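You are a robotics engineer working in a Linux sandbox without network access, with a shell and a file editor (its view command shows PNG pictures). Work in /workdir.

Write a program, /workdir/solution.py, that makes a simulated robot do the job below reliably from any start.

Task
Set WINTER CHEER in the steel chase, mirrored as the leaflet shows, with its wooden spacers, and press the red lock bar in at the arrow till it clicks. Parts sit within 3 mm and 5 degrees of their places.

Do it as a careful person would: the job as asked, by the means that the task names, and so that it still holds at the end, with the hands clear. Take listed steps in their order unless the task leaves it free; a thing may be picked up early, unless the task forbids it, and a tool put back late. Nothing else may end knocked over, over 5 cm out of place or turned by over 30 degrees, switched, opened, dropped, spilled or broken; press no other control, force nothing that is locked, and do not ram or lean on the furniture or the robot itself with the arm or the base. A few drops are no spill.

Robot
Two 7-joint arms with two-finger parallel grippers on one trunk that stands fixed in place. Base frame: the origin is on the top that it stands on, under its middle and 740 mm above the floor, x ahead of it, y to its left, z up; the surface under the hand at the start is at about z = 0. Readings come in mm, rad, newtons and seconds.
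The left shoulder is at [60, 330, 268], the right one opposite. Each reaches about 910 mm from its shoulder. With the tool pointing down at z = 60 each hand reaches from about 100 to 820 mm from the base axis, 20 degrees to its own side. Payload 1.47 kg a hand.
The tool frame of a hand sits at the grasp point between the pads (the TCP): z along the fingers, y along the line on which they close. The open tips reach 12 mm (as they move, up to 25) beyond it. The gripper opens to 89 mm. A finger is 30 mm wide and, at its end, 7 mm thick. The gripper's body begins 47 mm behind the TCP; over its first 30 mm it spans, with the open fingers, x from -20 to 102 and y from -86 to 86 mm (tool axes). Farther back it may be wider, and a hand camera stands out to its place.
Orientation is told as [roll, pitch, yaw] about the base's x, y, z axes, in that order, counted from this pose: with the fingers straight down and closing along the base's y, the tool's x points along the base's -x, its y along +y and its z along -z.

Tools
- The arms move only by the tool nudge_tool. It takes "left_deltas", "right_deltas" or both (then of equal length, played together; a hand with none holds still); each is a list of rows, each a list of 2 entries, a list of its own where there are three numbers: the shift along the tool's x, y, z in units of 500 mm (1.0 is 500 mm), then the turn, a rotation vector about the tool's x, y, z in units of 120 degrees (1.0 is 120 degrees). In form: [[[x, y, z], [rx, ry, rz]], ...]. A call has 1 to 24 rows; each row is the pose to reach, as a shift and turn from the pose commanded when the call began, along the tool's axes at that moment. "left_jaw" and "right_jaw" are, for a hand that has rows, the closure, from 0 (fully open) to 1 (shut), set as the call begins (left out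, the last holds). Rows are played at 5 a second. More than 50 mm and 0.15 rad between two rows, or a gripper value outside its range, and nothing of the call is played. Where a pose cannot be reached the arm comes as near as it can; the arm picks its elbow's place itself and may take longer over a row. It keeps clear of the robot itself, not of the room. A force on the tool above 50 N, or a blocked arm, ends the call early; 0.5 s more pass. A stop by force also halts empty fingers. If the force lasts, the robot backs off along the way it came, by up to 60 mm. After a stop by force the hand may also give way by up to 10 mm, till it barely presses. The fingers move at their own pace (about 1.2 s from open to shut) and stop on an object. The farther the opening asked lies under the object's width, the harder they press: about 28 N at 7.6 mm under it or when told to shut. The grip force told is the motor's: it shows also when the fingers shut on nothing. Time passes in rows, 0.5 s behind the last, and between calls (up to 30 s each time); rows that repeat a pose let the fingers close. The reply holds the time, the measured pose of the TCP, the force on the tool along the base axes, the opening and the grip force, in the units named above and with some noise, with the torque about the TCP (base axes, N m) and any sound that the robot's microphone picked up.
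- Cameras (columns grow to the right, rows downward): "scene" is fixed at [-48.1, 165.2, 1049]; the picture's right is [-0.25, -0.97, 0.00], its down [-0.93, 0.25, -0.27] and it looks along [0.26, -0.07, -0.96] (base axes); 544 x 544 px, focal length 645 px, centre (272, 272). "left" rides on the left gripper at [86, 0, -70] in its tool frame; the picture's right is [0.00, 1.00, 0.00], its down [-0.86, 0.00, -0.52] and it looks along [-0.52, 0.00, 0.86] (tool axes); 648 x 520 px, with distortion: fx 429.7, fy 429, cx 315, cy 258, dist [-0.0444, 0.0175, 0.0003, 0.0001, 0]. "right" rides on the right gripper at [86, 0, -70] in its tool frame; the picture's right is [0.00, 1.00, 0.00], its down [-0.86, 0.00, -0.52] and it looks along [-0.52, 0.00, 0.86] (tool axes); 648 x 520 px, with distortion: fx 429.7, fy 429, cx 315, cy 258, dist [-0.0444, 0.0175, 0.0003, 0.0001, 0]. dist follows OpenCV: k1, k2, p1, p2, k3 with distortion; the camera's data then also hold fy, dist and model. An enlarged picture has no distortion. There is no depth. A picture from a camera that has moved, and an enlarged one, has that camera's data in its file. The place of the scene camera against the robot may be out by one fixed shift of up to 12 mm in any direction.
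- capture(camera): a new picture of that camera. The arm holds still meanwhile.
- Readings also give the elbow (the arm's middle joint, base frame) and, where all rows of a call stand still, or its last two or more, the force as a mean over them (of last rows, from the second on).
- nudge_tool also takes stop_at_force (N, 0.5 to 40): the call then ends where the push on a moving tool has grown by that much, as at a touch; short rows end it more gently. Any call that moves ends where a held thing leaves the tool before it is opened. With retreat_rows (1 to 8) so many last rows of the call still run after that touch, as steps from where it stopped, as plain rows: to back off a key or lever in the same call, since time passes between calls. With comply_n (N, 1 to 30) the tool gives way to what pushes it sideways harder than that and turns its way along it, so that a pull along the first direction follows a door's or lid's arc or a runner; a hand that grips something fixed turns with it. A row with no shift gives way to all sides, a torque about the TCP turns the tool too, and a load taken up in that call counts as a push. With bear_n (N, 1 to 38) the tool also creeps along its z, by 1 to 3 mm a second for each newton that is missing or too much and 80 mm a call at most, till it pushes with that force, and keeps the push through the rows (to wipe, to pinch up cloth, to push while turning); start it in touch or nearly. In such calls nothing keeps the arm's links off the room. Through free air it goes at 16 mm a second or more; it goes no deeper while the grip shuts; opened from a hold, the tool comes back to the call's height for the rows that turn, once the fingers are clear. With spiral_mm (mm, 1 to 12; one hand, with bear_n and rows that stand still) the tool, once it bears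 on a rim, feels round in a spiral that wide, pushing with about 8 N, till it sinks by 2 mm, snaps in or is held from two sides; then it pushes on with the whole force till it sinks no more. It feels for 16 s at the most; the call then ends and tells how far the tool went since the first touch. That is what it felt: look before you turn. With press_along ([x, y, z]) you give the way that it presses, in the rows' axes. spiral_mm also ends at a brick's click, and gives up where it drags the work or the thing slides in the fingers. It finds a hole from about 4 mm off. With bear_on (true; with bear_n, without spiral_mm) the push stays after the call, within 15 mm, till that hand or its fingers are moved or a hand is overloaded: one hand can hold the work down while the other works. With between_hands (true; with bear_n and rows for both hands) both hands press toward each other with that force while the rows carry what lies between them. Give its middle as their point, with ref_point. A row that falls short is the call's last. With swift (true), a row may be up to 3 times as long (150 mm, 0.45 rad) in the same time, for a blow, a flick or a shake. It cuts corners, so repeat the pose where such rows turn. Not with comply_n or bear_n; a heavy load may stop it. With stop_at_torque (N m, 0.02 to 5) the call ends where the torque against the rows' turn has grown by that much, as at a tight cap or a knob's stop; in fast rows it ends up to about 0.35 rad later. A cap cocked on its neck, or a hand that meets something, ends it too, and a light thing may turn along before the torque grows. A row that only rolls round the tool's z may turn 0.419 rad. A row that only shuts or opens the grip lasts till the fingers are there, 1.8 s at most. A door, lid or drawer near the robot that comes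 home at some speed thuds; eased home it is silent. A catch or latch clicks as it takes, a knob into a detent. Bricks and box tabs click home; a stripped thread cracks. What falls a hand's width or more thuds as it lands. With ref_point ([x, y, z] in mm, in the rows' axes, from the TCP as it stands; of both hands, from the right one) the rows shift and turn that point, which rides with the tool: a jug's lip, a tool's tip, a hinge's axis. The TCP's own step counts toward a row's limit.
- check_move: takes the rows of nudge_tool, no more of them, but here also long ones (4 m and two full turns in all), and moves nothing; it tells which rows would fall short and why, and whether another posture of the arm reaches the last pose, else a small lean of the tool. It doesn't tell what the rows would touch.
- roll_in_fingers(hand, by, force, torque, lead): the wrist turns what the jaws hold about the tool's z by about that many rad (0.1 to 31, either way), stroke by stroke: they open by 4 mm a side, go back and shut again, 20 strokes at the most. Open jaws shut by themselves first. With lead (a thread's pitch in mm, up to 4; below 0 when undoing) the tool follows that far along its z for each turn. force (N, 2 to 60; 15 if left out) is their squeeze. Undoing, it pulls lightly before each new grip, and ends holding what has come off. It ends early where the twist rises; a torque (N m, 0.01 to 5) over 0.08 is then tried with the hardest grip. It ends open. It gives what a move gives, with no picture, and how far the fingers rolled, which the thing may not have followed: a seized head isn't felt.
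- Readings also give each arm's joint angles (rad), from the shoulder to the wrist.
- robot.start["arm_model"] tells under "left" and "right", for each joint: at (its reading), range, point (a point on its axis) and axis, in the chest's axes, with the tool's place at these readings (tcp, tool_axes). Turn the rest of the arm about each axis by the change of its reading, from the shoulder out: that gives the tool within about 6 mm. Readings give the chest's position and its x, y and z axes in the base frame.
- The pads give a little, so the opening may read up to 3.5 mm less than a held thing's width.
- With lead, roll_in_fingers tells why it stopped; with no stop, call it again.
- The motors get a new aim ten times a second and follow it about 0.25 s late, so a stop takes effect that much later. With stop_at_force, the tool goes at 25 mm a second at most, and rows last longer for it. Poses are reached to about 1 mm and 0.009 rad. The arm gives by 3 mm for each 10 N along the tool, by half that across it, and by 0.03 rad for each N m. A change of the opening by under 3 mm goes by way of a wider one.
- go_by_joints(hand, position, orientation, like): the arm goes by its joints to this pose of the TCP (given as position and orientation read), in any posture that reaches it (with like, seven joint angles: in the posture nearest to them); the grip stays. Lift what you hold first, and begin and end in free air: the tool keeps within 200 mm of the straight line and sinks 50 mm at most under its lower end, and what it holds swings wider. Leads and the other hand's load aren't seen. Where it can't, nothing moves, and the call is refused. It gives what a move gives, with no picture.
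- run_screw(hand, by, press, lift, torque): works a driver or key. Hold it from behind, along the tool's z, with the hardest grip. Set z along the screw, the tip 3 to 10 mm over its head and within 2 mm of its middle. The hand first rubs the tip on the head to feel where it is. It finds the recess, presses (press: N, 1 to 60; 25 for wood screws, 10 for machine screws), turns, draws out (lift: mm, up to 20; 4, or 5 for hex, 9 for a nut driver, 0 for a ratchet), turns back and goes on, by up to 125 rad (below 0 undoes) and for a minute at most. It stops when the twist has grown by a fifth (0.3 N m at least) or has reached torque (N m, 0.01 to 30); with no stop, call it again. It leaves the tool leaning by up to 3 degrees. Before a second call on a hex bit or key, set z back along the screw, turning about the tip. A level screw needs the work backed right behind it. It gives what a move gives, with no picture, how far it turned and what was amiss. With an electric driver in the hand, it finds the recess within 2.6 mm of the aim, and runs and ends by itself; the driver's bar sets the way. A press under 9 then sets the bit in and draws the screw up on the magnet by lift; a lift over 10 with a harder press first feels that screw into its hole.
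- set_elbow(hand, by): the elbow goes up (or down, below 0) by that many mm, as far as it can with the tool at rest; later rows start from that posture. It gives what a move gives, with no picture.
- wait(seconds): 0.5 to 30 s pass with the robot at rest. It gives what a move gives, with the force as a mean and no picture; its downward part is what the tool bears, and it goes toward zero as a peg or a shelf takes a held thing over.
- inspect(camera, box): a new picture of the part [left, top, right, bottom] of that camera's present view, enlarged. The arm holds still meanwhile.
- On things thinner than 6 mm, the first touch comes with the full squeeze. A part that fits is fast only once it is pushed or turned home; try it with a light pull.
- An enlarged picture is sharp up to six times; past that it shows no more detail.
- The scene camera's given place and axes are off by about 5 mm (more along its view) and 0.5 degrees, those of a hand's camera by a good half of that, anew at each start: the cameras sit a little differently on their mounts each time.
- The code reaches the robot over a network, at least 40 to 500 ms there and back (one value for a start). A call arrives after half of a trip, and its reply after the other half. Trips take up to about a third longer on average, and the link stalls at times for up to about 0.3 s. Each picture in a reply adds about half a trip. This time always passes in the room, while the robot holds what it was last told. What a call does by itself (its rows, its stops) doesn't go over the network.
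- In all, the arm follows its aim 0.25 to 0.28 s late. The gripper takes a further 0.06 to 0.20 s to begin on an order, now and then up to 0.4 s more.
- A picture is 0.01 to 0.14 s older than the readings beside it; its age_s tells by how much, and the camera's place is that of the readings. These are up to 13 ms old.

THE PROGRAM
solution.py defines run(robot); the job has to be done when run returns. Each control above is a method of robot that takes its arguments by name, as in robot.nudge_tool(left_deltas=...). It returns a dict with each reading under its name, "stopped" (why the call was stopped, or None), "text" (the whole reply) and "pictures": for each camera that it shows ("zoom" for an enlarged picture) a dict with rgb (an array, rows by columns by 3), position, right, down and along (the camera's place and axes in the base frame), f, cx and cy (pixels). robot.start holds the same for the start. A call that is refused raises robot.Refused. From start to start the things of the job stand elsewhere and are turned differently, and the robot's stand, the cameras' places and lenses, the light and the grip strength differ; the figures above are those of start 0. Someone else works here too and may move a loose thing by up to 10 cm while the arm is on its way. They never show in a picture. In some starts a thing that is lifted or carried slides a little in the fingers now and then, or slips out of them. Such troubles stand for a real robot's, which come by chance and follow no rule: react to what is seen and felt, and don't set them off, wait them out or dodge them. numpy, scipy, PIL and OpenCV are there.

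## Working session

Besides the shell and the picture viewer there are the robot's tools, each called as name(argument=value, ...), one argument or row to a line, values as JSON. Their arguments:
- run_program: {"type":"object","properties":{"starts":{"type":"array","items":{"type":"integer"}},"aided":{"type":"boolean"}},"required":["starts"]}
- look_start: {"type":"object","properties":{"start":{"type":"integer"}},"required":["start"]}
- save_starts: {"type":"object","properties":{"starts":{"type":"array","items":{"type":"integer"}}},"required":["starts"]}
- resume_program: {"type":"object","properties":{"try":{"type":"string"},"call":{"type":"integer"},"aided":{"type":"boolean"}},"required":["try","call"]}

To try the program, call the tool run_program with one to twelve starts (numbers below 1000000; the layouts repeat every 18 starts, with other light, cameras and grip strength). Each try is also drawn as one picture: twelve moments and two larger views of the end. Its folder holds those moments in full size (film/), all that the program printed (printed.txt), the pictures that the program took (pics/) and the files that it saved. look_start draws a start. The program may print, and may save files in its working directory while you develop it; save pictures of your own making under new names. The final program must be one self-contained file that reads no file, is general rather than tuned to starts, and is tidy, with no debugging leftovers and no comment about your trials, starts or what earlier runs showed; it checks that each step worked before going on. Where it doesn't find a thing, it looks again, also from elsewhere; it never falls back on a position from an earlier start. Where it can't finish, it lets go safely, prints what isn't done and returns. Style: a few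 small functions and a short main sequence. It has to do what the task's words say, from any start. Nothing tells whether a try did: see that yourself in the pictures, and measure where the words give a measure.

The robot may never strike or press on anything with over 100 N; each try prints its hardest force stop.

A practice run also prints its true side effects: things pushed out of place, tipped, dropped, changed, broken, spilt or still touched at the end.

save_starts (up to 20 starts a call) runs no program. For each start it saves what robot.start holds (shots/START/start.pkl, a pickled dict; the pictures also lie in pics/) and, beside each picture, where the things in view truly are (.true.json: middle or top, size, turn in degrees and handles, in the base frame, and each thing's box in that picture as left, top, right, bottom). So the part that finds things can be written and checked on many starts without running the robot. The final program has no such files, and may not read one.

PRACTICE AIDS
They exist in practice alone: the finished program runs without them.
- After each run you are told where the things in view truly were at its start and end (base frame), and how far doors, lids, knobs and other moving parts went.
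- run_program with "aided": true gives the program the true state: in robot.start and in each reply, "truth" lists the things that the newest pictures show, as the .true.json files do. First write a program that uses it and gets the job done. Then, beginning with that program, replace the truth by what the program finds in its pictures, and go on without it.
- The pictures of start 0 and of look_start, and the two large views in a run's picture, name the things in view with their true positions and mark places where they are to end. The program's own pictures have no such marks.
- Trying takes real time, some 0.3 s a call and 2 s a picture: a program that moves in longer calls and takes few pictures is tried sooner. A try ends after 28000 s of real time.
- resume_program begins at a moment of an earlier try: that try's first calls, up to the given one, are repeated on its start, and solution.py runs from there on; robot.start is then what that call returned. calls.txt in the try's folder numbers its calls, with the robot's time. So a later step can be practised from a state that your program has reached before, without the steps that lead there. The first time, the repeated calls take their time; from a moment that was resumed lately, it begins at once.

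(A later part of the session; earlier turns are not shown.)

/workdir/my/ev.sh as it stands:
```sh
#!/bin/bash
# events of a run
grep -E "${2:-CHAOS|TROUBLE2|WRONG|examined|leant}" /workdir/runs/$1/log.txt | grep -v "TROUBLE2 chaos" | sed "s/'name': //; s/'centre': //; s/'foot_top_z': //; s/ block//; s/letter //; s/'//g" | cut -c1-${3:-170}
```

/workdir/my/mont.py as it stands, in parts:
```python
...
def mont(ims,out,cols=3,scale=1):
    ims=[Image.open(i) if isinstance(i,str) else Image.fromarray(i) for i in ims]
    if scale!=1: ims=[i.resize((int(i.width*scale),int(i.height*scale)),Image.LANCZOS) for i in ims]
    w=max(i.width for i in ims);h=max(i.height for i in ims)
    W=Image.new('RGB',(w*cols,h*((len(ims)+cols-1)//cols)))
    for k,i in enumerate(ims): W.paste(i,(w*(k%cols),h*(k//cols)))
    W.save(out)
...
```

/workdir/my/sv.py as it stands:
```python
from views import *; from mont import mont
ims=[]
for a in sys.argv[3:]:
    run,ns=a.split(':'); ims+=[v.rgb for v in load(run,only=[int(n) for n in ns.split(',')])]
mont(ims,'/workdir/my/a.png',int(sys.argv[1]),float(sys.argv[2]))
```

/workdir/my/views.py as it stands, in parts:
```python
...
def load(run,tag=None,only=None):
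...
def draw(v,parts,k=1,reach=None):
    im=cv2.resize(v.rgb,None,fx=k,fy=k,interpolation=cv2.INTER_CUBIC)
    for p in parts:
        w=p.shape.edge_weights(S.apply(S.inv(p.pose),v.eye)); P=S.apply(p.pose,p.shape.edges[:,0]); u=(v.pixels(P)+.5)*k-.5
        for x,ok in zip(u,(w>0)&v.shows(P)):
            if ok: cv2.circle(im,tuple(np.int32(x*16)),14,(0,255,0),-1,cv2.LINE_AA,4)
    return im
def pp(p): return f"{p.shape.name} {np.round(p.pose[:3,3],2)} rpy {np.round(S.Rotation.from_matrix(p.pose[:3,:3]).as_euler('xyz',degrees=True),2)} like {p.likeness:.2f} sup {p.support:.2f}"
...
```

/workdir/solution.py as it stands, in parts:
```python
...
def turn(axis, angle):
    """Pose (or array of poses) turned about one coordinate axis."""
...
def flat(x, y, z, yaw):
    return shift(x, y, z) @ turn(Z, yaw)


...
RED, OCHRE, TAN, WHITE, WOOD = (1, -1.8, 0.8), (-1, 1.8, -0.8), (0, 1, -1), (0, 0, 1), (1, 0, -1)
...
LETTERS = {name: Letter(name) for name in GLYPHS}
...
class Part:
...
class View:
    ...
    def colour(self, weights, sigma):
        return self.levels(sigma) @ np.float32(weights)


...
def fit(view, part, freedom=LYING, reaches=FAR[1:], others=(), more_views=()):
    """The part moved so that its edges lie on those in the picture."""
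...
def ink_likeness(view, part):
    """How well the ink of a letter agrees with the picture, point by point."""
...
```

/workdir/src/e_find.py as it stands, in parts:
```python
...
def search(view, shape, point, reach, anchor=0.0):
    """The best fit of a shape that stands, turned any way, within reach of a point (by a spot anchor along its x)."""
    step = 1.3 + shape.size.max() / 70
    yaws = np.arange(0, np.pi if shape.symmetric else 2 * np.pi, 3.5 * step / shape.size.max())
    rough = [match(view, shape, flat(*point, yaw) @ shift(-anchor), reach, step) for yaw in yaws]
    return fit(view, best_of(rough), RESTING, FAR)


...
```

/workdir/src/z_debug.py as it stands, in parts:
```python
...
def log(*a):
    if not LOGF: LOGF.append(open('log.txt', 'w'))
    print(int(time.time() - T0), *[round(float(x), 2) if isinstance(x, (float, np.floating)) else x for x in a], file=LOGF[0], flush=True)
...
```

```bash
cd /workdir; my/ev.sh 022_start16 "CHAOS|TROUBLE2|WRONG|examined|PLAN" 125 | head -120
```

```text
218 PLAN spacing bar(418.0 -1.0 -0.4 / -1.7 -1.2 89.2) 0.84 0.92; right (0.0 -0.0 30.3 / 180.0 0.0 -0.0) 0.58 direct
240 PLAN W(420.6 -249.4 -3.0 / -1.8 0.6 -149.9) 0.96 0.87; right (-0.0 0.0 37.2 / 180.0 0.0 180.0) 1.04 direct
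256 CHAOS W u 0.82 tilt 0.04 {w, [345.0, -80.0, 29.0], yaw: -139.0, tilt: 23, [7.0, 51.0]}
294 examined 4 W(345.2 -75.6 18.5 / -15.6 17.3 -139.9) 0.92 0.72; W(345.3 -75.6 18.4 / 15.7 -17.1 40.1) 0.50 0.47; TRUE w d=[
360 PLAN W(345.2 -75.6 18.5 / -15.6 17.3 -139.9) 0.92 0.72; left (0.0 -0.0 37.2 / 180.0 0.0 -0.0) 1.36 direct
386 PLAN I(203.0 159.3 -3.1 / 2.2 -1.2 -78.8) 0.98 0.81; right (-10.2 0.0 37.2 / 180.0 0.0 180.0) 1.96 direct
402 CHAOS I u 0.85 tilt -0.13 {i, [289.0, -20.0, 14.0], yaw: -179.0, tilt: 90, [7.0, 22.0]}
488 PLAN E(370.1 314.0 1.1 / -0.1 0.4 -100.2) 0.98 0.99; left (-17.2 0.0 38.1 / 180.0 -20.1 -0.0) 8.21 (445.0 37.0 0.0 / 0.0 
493 TROUBLE2 there is no room for the fingers
499 TROUBLE2 the I cannot be gripped where it lies
516 examined 4 E(370.2 310.5 0.2 / 1.0 -0.5 -100.7) 0.94 0.77; F(370.1 310.5 0.2 / 1.0 -0.1 -100.5) 0.89 0.70; TRUE e d=[ 0. 
530 examined 4 H(419.6 194.0 0.2 / -0.1 0.0 -94.8) 0.95 0.85; N(419.6 193.9 0.2 / 0.1 0.1 85.1) 0.83 0.78; TRUE h d=[-0.41 -0
551 examined 4 I(271.7 263.0 0.2 / 0.1 -1.8 86.8) 0.45 0.76; I(271.7 263.0 0.2 / 0.1 -1.9 86.9) 0.45 0.75; TRUE lock bar d=[-
569 examined 4 E(369.9 310.7 -0.0 / 0.3 -0.1 -100.3) 0.95 0.81; I(369.3 306.5 0.1 / -0.3 -1.1 79.8) 0.93 0.71; TRUE e d=[-0.1
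583 examined 4 H(419.5 194.0 0.3 / -0.0 0.3 -95.1) 0.94 0.90; N(419.5 194.0 0.3 / 0.1 -0.1 84.7) 0.85 0.83; TRUE h d=[-0.53 -
610 examined 4 E(366.9 141.2 0.1 / -0.3 0.2 47.6) 0.96 0.79; F(366.7 140.9 0.3 / 0.0 1.1 47.7) 0.84 0.67; TRUE e d=[-0.08  0.
626 examined 4 I(271.5 262.9 0.0 / -0.3 -1.8 87.1) 0.46 0.79; U(271.7 268.7 0.0 / 0.4 0.2 -92.8) 0.00 0.90; TRUE lock bar d=[
645 examined 4 H(419.6 193.9 0.0 / -0.2 0.2 -94.8) 0.93 0.84; I(420.1 198.5 0.2 / -0.2 5.1 85.2) 0.88 0.70; TRUE h d=[-0.41 -
685 examined 4 I*[20. 42. 14.](289.3 -18.8 6.6 / -0.6 2.9 98.5) 0.89 0.89; I*[14. 42. 20.](291.1 -18.8 2.6 / -4.2 1.5 106.0) 
751 PLAN I*[20. 42. 14.](289.3 -18.8 6.6 / 0.6 -2.9 -81.5) 0.89 0.89; left (-0.0 -0.0 36.0 / -180.0 0.0 -90.0) 3.8 (445.0 -7.
786 examined 4 I*[20. 42. 14.](443.5 -7.2 -0.2 / -0.1 1.5 89.6) 0.89 0.83; I*[14. 42. 20.](444.0 -7.6 -2.3 / 0.9 4.8 90.0) 0.
841 PLAN I*[20. 42. 14.](443.5 -7.2 -0.2 / 0.1 -1.5 -90.4) 0.89 0.83; right (8.2 -0.0 30.1 / 180.0 20.1 -0.0) 9.09 (445.0 -29
936 PLAN I(444.5 -17.8 0.5 / -0.8 0.3 90.5) 0.95 0.91; right (-10.2 -0.0 37.2 / 180.0 0.0 -0.0) 1.7 direct
959 PLAN N(261.3 -161.6 -1.3 / 2.1 -0.7 -107.2) 0.97 0.89; left (-4.0 -0.0 37.2 / 180.0 0.0 -0.0) 1.28 direct
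974 CHAOS N u 1.28 tilt 0.14 {n, [289.0, -23.0, 26.0], yaw: 12.0, tilt: 23, [7.0, 45.0]}
1045 PLAN N(289.2 -21.0 9.1 / -3.2 0.1 12.5) 0.89 0.68; left (-4.0 -0.0 37.2 / 180.0 0.0 -0.0) 1.27 direct
1054 TROUBLE2 there is no room for the fingers
1075 examined 4 N(290.7 -27.8 15.2 / -23.4 -1.6 11.8) 0.92 0.78; U(286.5 -23.0 9.0 / -1.3 3.7 6.4) 0.41 0.38; TRUE n d=[ 0.64
1160 PLAN N(290.7 -27.8 15.2 / -23.4 -1.6 11.8) 0.92 0.78; right (-4.0 -0.0 40.1 / 180.0 0.0 -0.0) 4.83 direct
1180 PLAN T(183.1 -255.9 -2.7 / 1.1 1.4 155.6) 0.98 0.83; left (-5.3 0.0 37.2 / 180.0 0.0 180.0) 2.01 direct
1203 PLAN E(431.0 -385.5 -3.4 / -0.8 -0.1 -4.1) 0.97 0.81; right (-5.8 -0.0 37.2 / 180.0 0.0 -0.0) 1.24 direct
1219 CHAOS E u 0.85 tilt 0.09 {e, [318.0, -81.0, 19.0], yaw: 1.0, tilt: 90, [7.0, 31.0]}
1247 examined 4 E*[20. 42. 23.](318.3 -80.3 7.2 / -1.0 1.4 76.3) 0.92 0.89; E*[23. 42. 20.](317.9 -81.3 9.7 / -0.9 2.4 75.5) 
1316 PLAN E*[20. 42. 23.](318.3 -80.3 7.2 / 1.0 -1.4 -103.7) 0.92 0.89; left (8.2 -0.0 37.4 / 180.0 20.1 -0.0) 4.8 (445.0 -29
1403 PLAN E(427.8 -28.5 1.2 / 0.4 0.3 0.9) 0.98 0.94; left (-5.8 -0.0 37.2 / 180.0 0.0 -0.0) 1.41 direct
1423 PLAN R(514.4 -359.4 -3.3 / -1.8 3.9 43.7) 0.95 0.77; right (-4.1 0.0 37.2 / 180.0 0.0 180.0) 1.59 direct
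1440 CHAOS R u 0.83 tilt -0.17 {r, [283.0, -90.0, 28.0], yaw: 36.0, tilt: 90, [7.0, 49.0]}
1462 examined 4 R*[20. 26. 42.](282.8 -88.8 6.6 / -0.8 1.1 124.7) 0.89 0.76; R*[20. 26. 42.](279.8 -91.1 3.9 / 2.1 -6.8 -146.
1490 examined 4 R(264.7 57.9 -0.1 / 0.2 -0.2 163.9) 0.90 0.82; R(264.7 57.9 -0.1 / 0.1 -0.3 163.9) 0.90 0.81; TRUE r d=[-0.28
1524 examined 4 I(313.6 -24.6 9.0 / 0.4 3.7 0.3) 0.86 0.54; N(298.9 -24.7 9.0 / -0.5 -5.9 0.7) 0.81 0.51; TRUE i d=[-1.79  0.
1552 examined 4 M(270.7 -228.5 -0.1 / -0.2 0.0 -92.9) 0.91 0.75; R(270.5 -235.0 -0.0 / -0.2 0.3 -93.0) 0.48 0.56; TRUE spacin
1566 examined 4 R(264.7 57.6 0.1 / 0.3 -0.1 163.8) 0.89 0.75; R(264.7 57.6 0.1 / 0.3 -0.1 163.8) 0.89 0.75; TRUE r d=[-0.28 -
1596 examined 4 R(264.5 58.0 0.2 / -0.4 -0.6 163.9) 0.91 0.81; R(264.4 58.0 0.2 / -0.4 -0.7 163.9) 0.91 0.80; TRUE r d=[-0.45
1622 examined 4 R*[20. 26. 42.](274.8 -89.1 11.7 / 1.7 -5.2 123.4) 0.51 0.34; R*[20. 26. 42.](275.5 -92.0 13.0 / -0.8 1.8 -14
1650 examined 4 R(264.6 57.7 0.3 / 0.0 -0.3 164.0) 0.90 0.81; R(264.7 57.7 0.3 / 0.1 -0.2 164.0) 0.90 0.80; TRUE r d=[-0.31 -
1669 examined 4 H(421.1 208.6 0.7 / -0.2 -3.3 84.7) 0.25 0.46; N(421.1 208.0 0.9 / -1.3 -0.8 86.5) 0.24 0.44; TRUE h d=[ 1.01
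1694 examined 4 R(264.6 57.9 -0.1 / -0.0 -0.4 164.0) 0.92 0.84; R(264.6 57.9 -0.1 / 0.0 -0.4 164.0) 0.92 0.83; TRUE r d=[-0.3
1710 examined 4 F(427.8 -166.4 0.1 / 0.1 -0.1 -88.8) 0.95 0.89; I(428.1 -170.1 0.0 / -0.3 -1.9 91.1) 0.84 0.73; TRUE r d=[144
1779 PLAN R*[20. 26. 42.](282.8 -88.8 6.6 / 0.8 -1.1 -55.3) 0.89 0.76; right (16.1 0.0 39.9 / 180.0 -40.1 180.0) 2.86 (423.0 
1825 examined 4 R(264.6 57.8 0.2 / -0.0 -0.3 163.9) 0.92 0.85; R(264.6 57.8 0.2 / -0.0 -0.4 163.8) 0.92 0.85; TRUE r d=[-0.3 
1838 examined 4 I(417.5 80.2 1.3 / 0.1 0.6 -0.9) 0.24 0.66; R(423.2 80.3 0.1 / -0.0 0.1 -0.9) 0.00 0.81; TRUE r d=[-5.43  0.1
1863 examined 4 I(272.2 262.5 1.2 / -1.8 1.2 87.3) 0.55 0.59; R(272.0 268.9 0.1 / 0.0 -0.8 86.6) 0.41 0.70; TRUE lock bar d=[
1927 examined 4 I(271.8 -25.7 7.0 / -0.0 -2.8 0.7) 0.00 0.85; R*[26. 42. 20.](268.4 -23.8 9.5 / 5.0 6.8 -1.7) 0.20 0.58; TRUE
1964 examined 4 R(264.7 57.8 -0.1 / -0.1 -0.3 164.1) 0.92 0.84; R(264.7 57.8 -0.1 / -0.1 -0.3 164.1) 0.92 0.83; TRUE r d=[-0.
1995 examined 4 H(419.5 193.9 -0.1 / 0.1 -0.0 -95.0) 0.93 0.88; N(419.5 193.9 -0.1 / -0.2 0.1 84.8) 0.82 0.80; TRUE h d=[-0.5
2036 examined 4 H(419.5 193.9 0.0 / 0.1 0.5 -94.8) 0.94 0.87; N(419.5 194.0 0.1 / 0.0 -0.7 85.0) 0.85 0.77; TRUE h d=[-0.51 -
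2048 examined 4 R*[20. 42. 26.](407.3 240.2 21.8 / -4.7 -31.0 88.2) 0.29 0.38; I(396.8 248.1 -1.3 / 0.3 10.5 91.2) 0.11 0.48;
2077 examined 4 R(264.6 57.9 0.2 / -0.1 -0.2 163.8) 0.92 0.88; R(264.6 57.8 0.2 / -0.0 -0.2 163.8) 0.92 0.86; TRUE r d=[-0.41
2116 examined 4 H(419.6 193.8 0.0 / 0.0 -0.2 -94.9) 0.92 0.85; N(419.5 193.8 0.0 / 0.1 0.3 85.0) 0.81 0.77; TRUE h d=[-0.45 -
2165 examined 4 U(420.6 206.4 -0.1 / 0.1 -1.7 -94.7) 0.25 0.45; R(421.5 204.7 0.0 / -1.1 5.2 83.0) 0.30 0.36; TRUE h d=[ 0.57
2192 examined 4 R(264.7 57.9 0.1 / -0.2 -0.4 164.1) 0.91 0.89; R(264.7 57.9 0.1 / -0.3 -0.4 164.1) 0.91 0.89; TRUE r d=[-0.28
2216 PLAN R(422.8 80.8 1.3 / 0.2 0.1 -1.0) 0.96 0.93; right (-4.1 0.0 37.2 / 180.0 0.0 180.0) 1.62 direct
2239 PLAN spacer(173.8 -190.5 -2.4 / 1.7 0.2 66.3) 0.94 0.64; left (-9.8 -0.0 36.1 / 180.0 0.0 -0.0) 1.76 direct
2253 CHAOS spacer u 1.16 tilt 0.08 {spacing, [347.0, -85.0, 20.0], yaw: 1.0, tilt: 9, [8.0, 32.0]}
2292 examined 4 spacer(347.2 -85.8 10.8 / -8.4 -0.8 0.5) 0.94 0.86; spacer*[18. 42. 15.](348.8 -85.2 12.6 / -8.3 -12.7 1.8) 0
2325 examined 4 R(264.8 58.0 0.2 / -0.3 0.2 163.7) 0.92 0.78; R(264.9 58.0 0.2 / -0.4 0.3 163.7) 0.92 0.78; TRUE r d=[-0.23 -
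2359 examined 4 R(264.9 57.8 -0.1 / -0.1 0.1 163.9) 0.91 0.77; R(264.9 57.8 -0.1 / -0.1 0.1 163.9) 0.91 0.77; TRUE r d=[-0.14
2412 examined 4 U(222.2 -25.6 7.4 / 0.3 1.5 -179.8) 0.81 0.70; I(215.0 -26.4 7.4 / -1.1 2.6 0.0) 0.47 0.63; TRUE r d=[ 0.91 -
2446 examined 4 I(271.6 -208.1 -0.4 / 0.5 11.9 87.2) 0.51 0.39; F(272.9 -206.9 -0.5 / -0.9 4.6 66.2) 0.43 0.25; TRUE spacing 
2511 examined 4 I(272.2 262.6 0.9 / -1.0 1.1 87.2) 0.36 0.64; R(272.1 269.0 -0.4 / 0.1 -0.9 86.8) 0.22 0.75; TRUE lock bar d=
2530 examined 4 R*[26. 42. 20.](407.7 235.0 18.6 / 0.4 -16.3 90.3) 0.25 0.38; R*[20. 42. 26.](407.9 233.8 14.8 / 1.0 -13.9 90
2557 examined 4 I(270.8 -25.3 6.9 / -1.0 -0.9 1.0) 0.00 0.86; F(266.7 -25.4 6.5 / -0.4 -2.0 0.5) 0.00 0.76; TRUE t d=[-0.33 -
2591 examined 4 R(225.2 -26.9 8.0 / 2.2 8.2 -179.2) 0.72 0.48; I(219.6 -27.5 8.5 / -1.8 -9.4 0.2) 0.59 0.51; TRUE r d=[ 2.7  
2633 examined 4 R(264.8 58.0 0.4 / -0.5 0.2 163.8) 0.90 0.84; R(264.8 58.0 0.5 / -0.5 0.1 163.7) 0.90 0.84; TRUE r d=[-0.24 -
2699 examined 4 U(225.0 -26.0 8.1 / 0.1 6.9 178.8) 0.58 0.49; H(223.2 -26.3 7.6 / -1.2 -0.9 0.3) 0.53 0.46; TRUE r d=[ 2.79 -
2723 examined 4 R*[26. 42. 20.](423.0 229.7 15.7 / -47.6 12.0 177.9) 0.32 0.39; I(421.4 213.9 0.4 / 0.6 -6.2 84.9) 0.30 0.40;
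2737 PLAN spacer(347.2 -85.8 10.8 / -8.4 -0.8 0.5) 0.94 0.86; right (0.0 0.0 34.0 / 180.0 0.0 90.0) 1.37 (423.0 59.0 0.0 / 0.
2760 PLAN spacer(423.2 58.4 1.1 / -0.7 0.1 89.7) 0.94 0.86; right (-9.8 -0.0 36.1 / 180.0 0.0 -0.0) 1.22 direct
2782 PLAN C(224.3 -357.1 -3.7 / -2.4 -0.7 132.2) 0.96 0.87; left (-4.2 -0.0 37.2 / 180.0 0.0 -0.0) 2.42 direct
2789 TROUBLE2 the hand does not get to the part
2795 PLAN C(219.9 -357.0 -1.7 / -2.3 -2.8 132.3) 0.96 0.87; left (9.0 0.0 33.1 / 180.0 0.0 180.0) 2.45 (445.0 37.0 0.0 / 0.0 
2821 PLAN C(445.0 37.2 0.4 / 0.2 0.1 0.3) 0.96 0.87; left (-4.2 0.0 37.2 / 180.0 0.0 180.0) 1.61 direct
2833 CHAOS C u 0.87 tilt -0.22 {c, [328.0, -83.0, 27.0], yaw: -28.0, tilt: 28, [7.0, 48.0]}
2881 examined 4 R(222.3 -25.7 6.6 / -0.5 -2.4 0.2) 0.92 0.76; R(222.3 -25.7 6.7 / -0.6 -2.4 0.2) 0.92 0.75; TRUE r d=[ 0.9  -
2915 examined 4 R(264.8 58.0 0.1 / -0.5 0.2 163.8) 0.92 0.84; R(264.8 58.0 0.1 / -0.4 0.2 163.8) 0.92 0.83; TRUE r d=[-0.21 -
2949 examined 4 R*[20. 26. 42.](327.0 -93.7 2.0 / -7.3 38.7 61.1) 0.67 0.43; C(328.4 -81.4 10.6 / 10.9 -5.2 -24.1) 0.55 0.41;
2982 examined 4 R(221.9 -25.6 6.4 / -0.1 -1.5 0.3) 0.91 0.81; R(221.8 -25.6 6.4 / -0.1 -1.5 0.4) 0.90 0.80; TRUE r d=[ 0.59 -
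3016 examined 4 T(270.9 -25.4 6.8 / -0.8 -0.7 0.9) 0.00 0.84; R*[20. 42. 26.](277.0 -26.4 4.7 / 0.0 -22.9 91.4) 0.44 0.39; TR
3052 examined 4 H(419.5 194.1 -0.1 / -0.2 0.6 -94.8) 0.94 0.88; N(419.5 194.1 -0.1 / 0.2 -0.6 85.0) 0.86 0.80; TRUE h d=[-0.4
3084 examined 4 I(272.3 262.7 0.9 / -1.1 0.6 87.5) 0.37 0.62; R(272.1 268.9 -0.3 / -0.1 -0.6 86.7) 0.21 0.72; TRUE lock bar d
3113 examined 4 I(290.6 -26.0 8.0 / -2.5 -1.7 3.4) 0.83 0.57; R(296.7 -26.4 8.1 / -3.4 -1.3 2.8) 0.70 0.53; TRUE n d=[-5.71 -
3145 examined 4 R(222.1 -25.9 6.5 / -0.6 -1.9 0.3) 0.90 0.72; R(222.1 -25.8 6.5 / -0.6 -1.9 0.2) 0.90 0.71; TRUE r d=[ 0.79 -
3160 examined 4 R(264.7 57.8 0.2 / 0.1 -0.6 163.7) 0.90 0.80; R(264.7 57.8 0.2 / 0.1 -0.6 163.7) 0.90 0.80; TRUE r d=[-0.22 -
3219 examined 4 R(264.8 57.8 0.2 / -0.4 -0.3 163.9) 0.90 0.83; R(264.8 57.8 0.2 / -0.4 -0.3 163.9) 0.90 0.82; TRUE r d=[-0.17
3242 examined 4 R*[20. 42. 26.](281.6 376.2 -5.8 / -10.9 -32.0 94.4) 0.51 0.39; R*[26. 42. 20.](280.9 374.5 -2.4 / -10.4 -27.
3281 examined 4 U(272.0 268.6 -0.1 / 0.1 -0.0 -92.7) 0.00 0.89; I(272.4 273.3 1.4 / 0.7 2.7 89.1) 0.40 0.47; TRUE lock bar d=
3304 PLAN C(327.2 -86.0 8.4 / 1.5 -1.2 -29.3) 0.82 0.63; right (0.0 -14.0 36.2 / 180.0 0.0 90.0) 3.1 (445.0 -7.0 0.0 / 0.0 0.
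3315 TROUBLE2 there is no room for the fingers
3357 examined 4 C(330.8 -78.1 17.2 / 29.0 -0.4 -28.5) 0.93 0.83; C(330.9 -78.1 17.1 / -28.9 0.4 151.5) 0.74 0.78; TRUE c d=[0
3396 examined 4 R(264.6 57.8 0.3 / 0.2 -0.4 163.9) 0.92 0.80; R(264.6 57.8 0.3 / 0.2 -0.4 163.9) 0.92 0.80; TRUE r d=[-0.32 -
3432 examined 4 R(264.8 58.1 0.1 / -0.2 -0.0 163.9) 0.92 0.85; R(264.8 58.1 0.1 / -0.2 -0.0 163.9) 0.92 0.84; TRUE r d=[-0.21
3458 examined 4 T(268.8 -25.0 7.2 / 0.9 4.5 2.0) 0.48 0.70; R*[20. 26. 42.](265.0 -22.9 -9.3 / 9.9 -19.0 85.6) 0.50 0.49; TRU
3482 examined 4 R(264.7 57.7 0.0 / 0.1 -0.2 164.0) 0.91 0.82; R(264.7 57.7 0.0 / 0.1 -0.2 164.0) 0.91 0.82; TRUE r d=[-0.27 -
3517 examined 4 R(264.8 57.8 0.2 / -0.3 -0.1 163.7) 0.91 0.85; R(264.8 57.8 0.2 / -0.2 -0.0 163.8) 0.91 0.84; TRUE r d=[-0.24
3529 examined 4 I(271.9 262.3 0.9 / -0.6 1.4 87.4) 0.35 0.63; R(272.0 268.7 -0.1 / -0.3 -0.8 87.2) 0.21 0.73; TRUE lock bar d
3569 examined 4 R(222.2 -25.5 6.6 / -0.1 -2.3 0.4) 0.70 0.79; C(221.9 -25.5 6.6 / -0.2 -1.5 0.6) 0.86 0.63; TRUE r d=[ 0.78 -
3585 examined 4 R(264.8 58.0 0.1 / -0.3 -0.3 164.0) 0.91 0.83; R(264.8 58.0 0.1 / -0.3 -0.2 163.9) 0.91 0.82; TRUE r d=[-0.22
3614 examined 4 F(420.4 210.5 0.8 / 1.3 5.7 64.0) 0.39 0.29; I(421.1 214.5 0.8 / 1.1 -7.6 84.6) 0.21 0.46; TRUE h d=[ 1.03 17
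3648 examined 4 N(272.0 269.0 0.2 / -0.4 0.3 87.0) 0.37 0.63; I(272.2 262.8 0.9 / -1.1 1.0 87.5) 0.35 0.58; TRUE lock bar d=[
3667 examined 4 R(264.8 57.8 0.0 / -0.2 0.5 163.7) 0.91 0.81; R(264.9 57.8 0.0 / -0.2 0.5 163.7) 0.91 0.80; TRUE r d=[-0.26 -
3695 examined 4 N(297.8 -26.0 8.2 / -3.4 -3.6 2.6) 0.80 0.54; I(291.0 -26.2 8.2 / -2.8 -2.6 3.5) 0.79 0.54; TRUE n d=[ 1.14 -
3715 examined 4 R*[20. 42. 26.](430.6 -196.7 3.7 / -1.7 27.7 92.2) 0.23 0.35; F(419.3 -197.1 0.2 / 6.3 -4.2 -144.6) 0.33 0.23
3783 examined 4 R(222.0 -25.8 6.5 / -0.3 -1.7 0.3) 0.90 0.75; C(221.9 -25.8 6.6 / -0.1 -1.3 0.6) 0.86 0.61; TRUE r d=[ 0.67 -
3823 examined 4 R(420.3 205.8 0.6 / 1.5 1.0 87.2) 0.31 0.39; H(421.5 207.9 0.6 / -1.1 -1.8 84.3) 0.27 0.43; TRUE h d=[ 0.58 1
3864 examined 4 R(222.3 -25.8 6.7 / -0.5 -2.1 0.3) 0.91 0.74; R(222.3 -25.7 6.6 / -0.4 -2.2 0.2) 0.92 0.73; TRUE r d=[ 0.88 -
3868 PLAN C(330.8 -78.1 17.2 / 29.0 -0.4 -28.5) 0.93 0.83; right (-4.2 6.1 29.9 / 162.8 0.0 0.0) 3.27 direct
3918 TROUBLE2 the C does not go in
3920 PLAN C(246.3 147.3 3.6 / 0.1 0.1 89.9) 0.93 0.83; right (-4.2 -0.0 37.2 / 180.0 0.0 -0.0) 1.2 direct
3942 PLAN H(419.2 194.2 -2.0 / -0.2 -1.2 -95.0) 0.97 0.92; left (-4.0 -0.0 37.2 / 180.0 0.0 -0.0) 1.35 direct
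3959 CHAOS H u 1.14 tilt 0.01 {h, [293.0, -86.0, 26.0], yaw: 12.0, tilt: 24, [7.0, 45.0]}
```

```bash
cd /workdir; grep -E "found|gone" runs/022_start16/log.txt | head -32 | cut -c1-150; grep -B3 -E "found \w\(26[0-9]\.[0-9] [56][0-9]" runs/022_start16/log.txt | cut -c1-200 | head -30
```

```text
43 found lock bar(370.4 263.8 -0.5 / 2.4 4.2 -90.3) 0.98 0.86; TRUE lock bar d=[0.96 0.09] yaw -88.0 tilt 0 z [0.0, 20.0]
44 found spacing bar(418.0 -1.0 -0.4 / -1.7 -1.2 89.2) 0.84 0.92; TRUE spacing bar d=[-1.26  1.84] yaw -91.0 tilt 0 z [0.0, 15.0]
47 found W(420.6 -249.4 -3.0 / -1.8 0.6 -149.9) 0.96 0.87; TRUE letter w block d=[-2.34  6.22] yaw -149.0 tilt 0 z [0.0, 23.0]
49 found M(270.2 -222.4 -2.8 / -0.3 2.1 -93.2) 0.94 0.79; TRUE letter n block d=[  9.24 -61.75] yaw -107.0 tilt 0 z [0.0, 23.0]
52 found F(425.9 -161.3 -1.4 / 1.1 -0.1 -88.3) 0.98 0.79; TRUE letter w block d=[ 2.7  94.68] yaw -149.0 tilt 0 z [0.0, 23.0]
54 found H(419.2 194.2 -2.0 / -0.2 -1.2 -95.0) 0.97 0.92; TRUE letter h block d=[-0.7   0.42] yaw -95.0 tilt 0 z [0.0, 23.0]
56 found E(367.0 142.6 -0.6 / -0.8 -0.9 47.4) 0.94 0.75; TRUE letter e block d=[-0.22  1.54] yaw 48.0 tilt 0 z [0.0, 23.0]
60 found chase(277.7 -57.3 -2.3 / -0.0 -1.0 0.5) 0.96 0.87; TRUE steel chase d=[-0.46 -2.29] yaw 1.0 tilt 1 z [-2.0, 16.0]
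62 found spacer(173.8 -190.5 -2.4 / 1.7 0.2 66.3) 0.94 0.64; TRUE spacing block d=[-0.94  0.41] yaw 67.0 tilt 0 z [-2.0, 16.0]
64 found I(203.0 159.3 -3.1 / 2.2 -1.2 -78.8) 0.98 0.81; TRUE letter i block d=[ 0.53 -3.61] yaw 101.0 tilt 3 z [-2.0, 24.0]
69 found R(514.4 -359.4 -3.3 / -1.8 3.9 43.7) 0.95 0.77; TRUE letter r block d=[ 1.69 -1.71] yaw 44.0 tilt 0 z [-2.0, 21.0]
71 found E(431.0 -385.5 -3.4 / -0.8 -0.1 -4.1) 0.97 0.81; TRUE letter e block d=[ 1.95 -0.37] yaw -4.0 tilt 0 z [-2.0, 21.0]
73 found C(224.3 -357.1 -3.7 / -2.4 -0.7 132.2) 0.96 0.87; TRUE letter c block d=[4.04 0.5 ] yaw 132.0 tilt 3 z [-2.0, 24.0]
79 found U(272.0 272.3 0.3 / -0.1 0.1 -92.8) 0.97 0.98; TRUE lock bar d=[-97.01   9.28] yaw -88.0 tilt 0 z [0.0, 20.0]
81 found E(370.1 314.0 1.1 / -0.1 0.4 -100.2) 0.98 0.99; TRUE letter e block d=[0.12 2.98] yaw -100.0 tilt 0 z [0.0, 23.0]
88 found T(183.1 -255.9 -2.7 / 1.1 1.4 155.6) 0.98 0.83; TRUE letter t block d=[5.93 0.37] yaw 155.0 tilt 0 z [-2.0, 21.0]
93 found U(264.4 57.0 -1.7 / -0.1 -1.0 -15.9) 0.87 0.73; TRUE letter r block d=[-0.77 -0.94] yaw 164.0 tilt 0 z [0.0, 23.0]
100 found N(261.3 -161.6 -1.3 / 2.1 -0.7 -107.2) 0.97 0.89; TRUE letter n block d=[-0.02 -0.32] yaw -107.0 tilt 0 z [0.0, 23.0]
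105 found spacer(537.0 196.2 -2.2 / -0.2 0.8 175.1) 0.96 0.97; TRUE spacing block d=[0.92 3.18] yaw -5.0 tilt 0 z [-2.0, 16.0]
133 found I(369.2 303.0 0.1 / -0.4 -1.0 79.4) 0.85 0.68; TRUE letter e block d=[-0.86 -8.13] yaw -100.0 tilt 0 z [0.0, 23.0]
864 found I(444.5 -17.8 0.5 / -0.8 0.3 90.5) 0.95 0.91; TRUE letter i block d=[0.33 0.2 ] yaw 91.0 tilt 0 z [0.0, 23.0]
982 found N(289.2 -21.0 9.1 / -3.2 0.1 12.5) 0.89 0.68; TRUE letter n block d=[0.06 2.57] yaw 12.0 tilt 23 z [7.0, 45.0]
1061 found N(289.5 -22.7 8.4 / -7.5 -0.1 12.5) 0.93 0.71; TRUE letter n block d=[0.19 1.61] yaw 12.0 tilt 23 z [7.0, 45.0]
1343 found E(427.8 -28.5 1.2 / 0.4 0.3 0.9) 0.98 0.94; TRUE letter e block d=[-0.2   0.47] yaw 1.0 tilt 0 z [0.0, 23.0]
1799 found R(422.8 80.8 1.3 / 0.2 0.1 -1.0) 0.96 0.93; TRUE letter r block d=[-0.22  0.74] yaw -1.0 tilt 0 z [0.0, 23.0]
2838 found C(327.2 -86.0 8.4 / 1.5 -1.2 -29.3) 0.82 0.63; TRUE letter c block d=[-1.07 -3.15] yaw -28.0 tilt 28 z [7.0, 48.0]
3965 found H(294.5 -89.4 8.9 / -0.3 0.3 9.5) 0.83 0.70; TRUE letter h block d=[ 1.57 -3.38] yaw 12.0 tilt 24 z [7.0, 45.0]
4969 found F(428.4 -166.9 1.5 / 0.2 -0.9 -88.8) 0.97 0.99; TRUE spacing block d=[ 71.38 -82.76] yaw 1.0 tilt 1 z [8.0, 26.0]
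5076 found lock bar(322.7 219.8 0.3 / 2.5 3.4 -65.5) 0.96 0.76; TRUE lock bar d=[0.58 0.05] yaw -65.0 tilt 0 z [0.0, 20.0]
5080 found U(273.0 268.5 -0.3 / 0.2 -0.4 -92.9) 0.96 0.93; TRUE lock bar d=[-49.    49.59] yaw -65.0 tilt 0 z [0.0, 20.0]
92 view 28
93 small [261.34  56.15  19.  ] U(264.4 57.0 -1.6 / -0.1 -1.0 -15.8) 0.87 0.75; C(264.2 56.9 -1.9 / 0.7 0.3 163.9) 0.71 0.81;
93 read ('U', 0.7, 0.8) ('R', 0.57, 0.69) ('C', 0.57, 0.74)
93 found U(264.4 57.0 -1.7 / -0.1 -1.0 -15.9) 0.87 0.73; TRUE letter r block d=[-0.77 -0.94] yaw 164.0 tilt 0 z [0.0, 23.0]
```

```bash
cd /workdir; python3 - <<'EOF'
import re,glob
for f in sorted(glob.glob('runs/02[0-2]*/log.txt')+glob.glob('runs/01[6-9]*/log.txt')):
    prev=''
    for l in open(f):
        if 'PLAN' in l: break
        m=re.search(r'found (\w)\(.*\) (\S+) (\S+); TRUE (.*) d=\[ *(\S+) +([-\d.]+)',l)
        if m and m[1].lower()!=m[4].replace('letter ','').replace(' block','') and abs(float(m[5]))+abs(float(m[6]))<25:
            print(f.split('/')[1],l.strip()[:130],'|',prev.strip())
        if ' read ' in l: prev=l
EOF
```

```text
020_start16 116 found U(264.3 57.1 -1.7 / 0.1 -0.9 -15.9) 0.87 0.73; TRUE letter r block d=[-0.81 -0.89] yaw 164.0 tilt 0 z [0.0, 23.0] | 116 read ('U', 0.71, 0.8) ('R', 0.57, 0.68) ('C', 0.57, 0.73)
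022_start16 93 found U(264.4 57.0 -1.7 / -0.1 -1.0 -15.9) 0.87 0.73; TRUE letter r block d=[-0.77 -0.94] yaw 164.0 tilt 0 z [0.0, 23.0] | 93 read ('U', 0.7, 0.8) ('R', 0.57, 0.69) ('C', 0.57, 0.74)
022_start16 133 found I(369.2 303.0 0.1 / -0.4 -1.0 79.4) 0.85 0.68; TRUE letter e block d=[-0.86 -8.13] yaw -100.0 tilt 0 z [0.0, 23.0] | 133 read ('I', 0.71, 0.76) ('I', 0.71, 0.76)
```

```bash
cd /workdir/my; grep -B4 "found I(369" ../runs/022_start16/log.txt | cut -c1-200; python3 sv.py 2 0.8 022_start16:28,$(grep -B4 "found I(369" ../runs/022_start16/log.txt | grep view | tail -1 | awk '{print $3}'); grep -h " read " ../runs/02[02]*/log.txt | python3 -c "
import sys,re,numpy as np
a=np.array([[float(x) for x in re.findall(r'\', (-?[\d.]+),',l)[:2]] for l in sys.stdin])
print(len(a),np.percentile(a[:,0],[1,2,5,10,25,50,90]))"
```

```text
132 view 41
132 view 42
133 small [370.17 291.49  19.  ] I(369.2 303.0 0.1 / -0.4 -1.0 79.4) 0.85 0.68; T(370.1 304.7 0.1 / -0.5 -3.4 73.6) 0.61 0.39;
133 read ('I', 0.71, 0.76) ('I', 0.71, 0.76)
133 found I(369.2 303.0 0.1 / -0.4 -1.0 79.4) 0.85 0.68; TRUE letter e block d=[-0.86 -8.13] yaw -100.0 tilt 0 z [0.0, 23.0]
676 [0.295  0.32   0.3875 0.52   0.71   0.81   0.93  ]
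```

View /workdir/my/a.png

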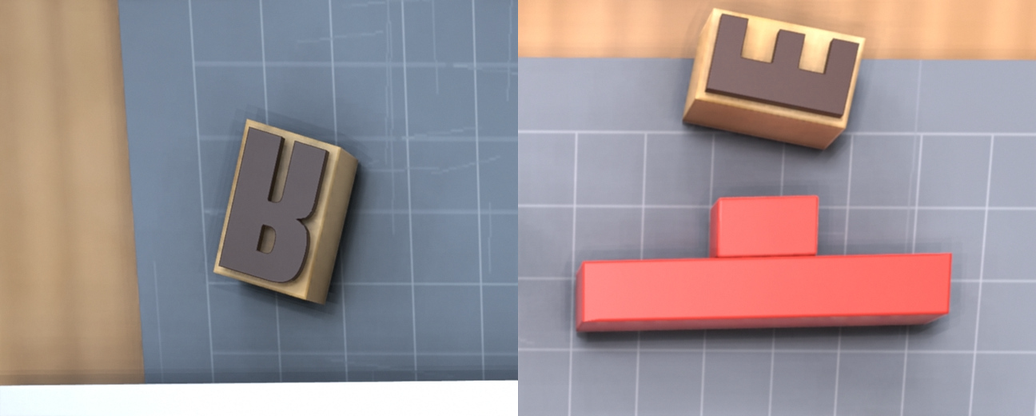

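```bash
cd /workdir/my; cat > t32.py <<'EOF'
from views import *; from mont import mont
from solution import *
import views
v=load('022_start16',only=[28])[0]
ims=[]
foot=np.array([261.34,56.15,0])
for n in 'URC':
    p=search(v,LETTERS[n],foot,12); print(views.pp(p),ink_likeness(v,p))
    ims.append(draw(v,[p],3)[350:1250,700:1500])
u=search(v,LETTERS['U'],foot,12)
for st in (u.pose@turn(Z,np.pi),flat(265,58,0,np.radians(164)),flat(264.4,57,-1.7,np.radians(164))):
    p=fit(v,Part(LETTERS['R'],st)); print(views.pp(p),ink_likeness(v,p),ink_likeness(v,Part(LETTERS['R'],st)))
    ims.append(draw(v,[p],3)[350:1250,700:1500])
t=v.colour(TAN,0.9); t=np.uint8(np.clip((t+0.3)*200,0,255)); ims[-1]=cv2.resize(np.dstack([t]*3),None,fx=3,fy=3)[350:1250,700:1500]
mont(ims,'/workdir/my/a.png',3,0.6)
EOF
python3 t32.py
```

```text
U [264.39  56.96  -1.61] rpy [ -0.15  -1.   -15.83] like 0.87 sup 0.75 0.7037943201428594
R [264.04  57.01  -2.52] rpy [  0.61  -0.14 163.87] like 0.96 sup 0.92 0.8341474844146937
C [264.21  56.89  -1.91] rpy [  0.81   0.31 163.94] like 0.71 sup 0.81 0.5574697722375136
R [264.16  57.16  -1.68] rpy [  0.24   0.79 163.07] like 0.83 sup 0.63 0.6758048091909052 0.7527340711620927
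R [264.37  57.15  -0.06] rpy [  0.1   -0.01 162.66] like 0.77 sup 0.58 0.6660001826036136 0.6969512935250518
R [264.42  57.06  -1.82] rpy [  0.11   0.17 163.76] like 0.96 sup 0.85 0.8193574694943768 0.8300170496240694
```

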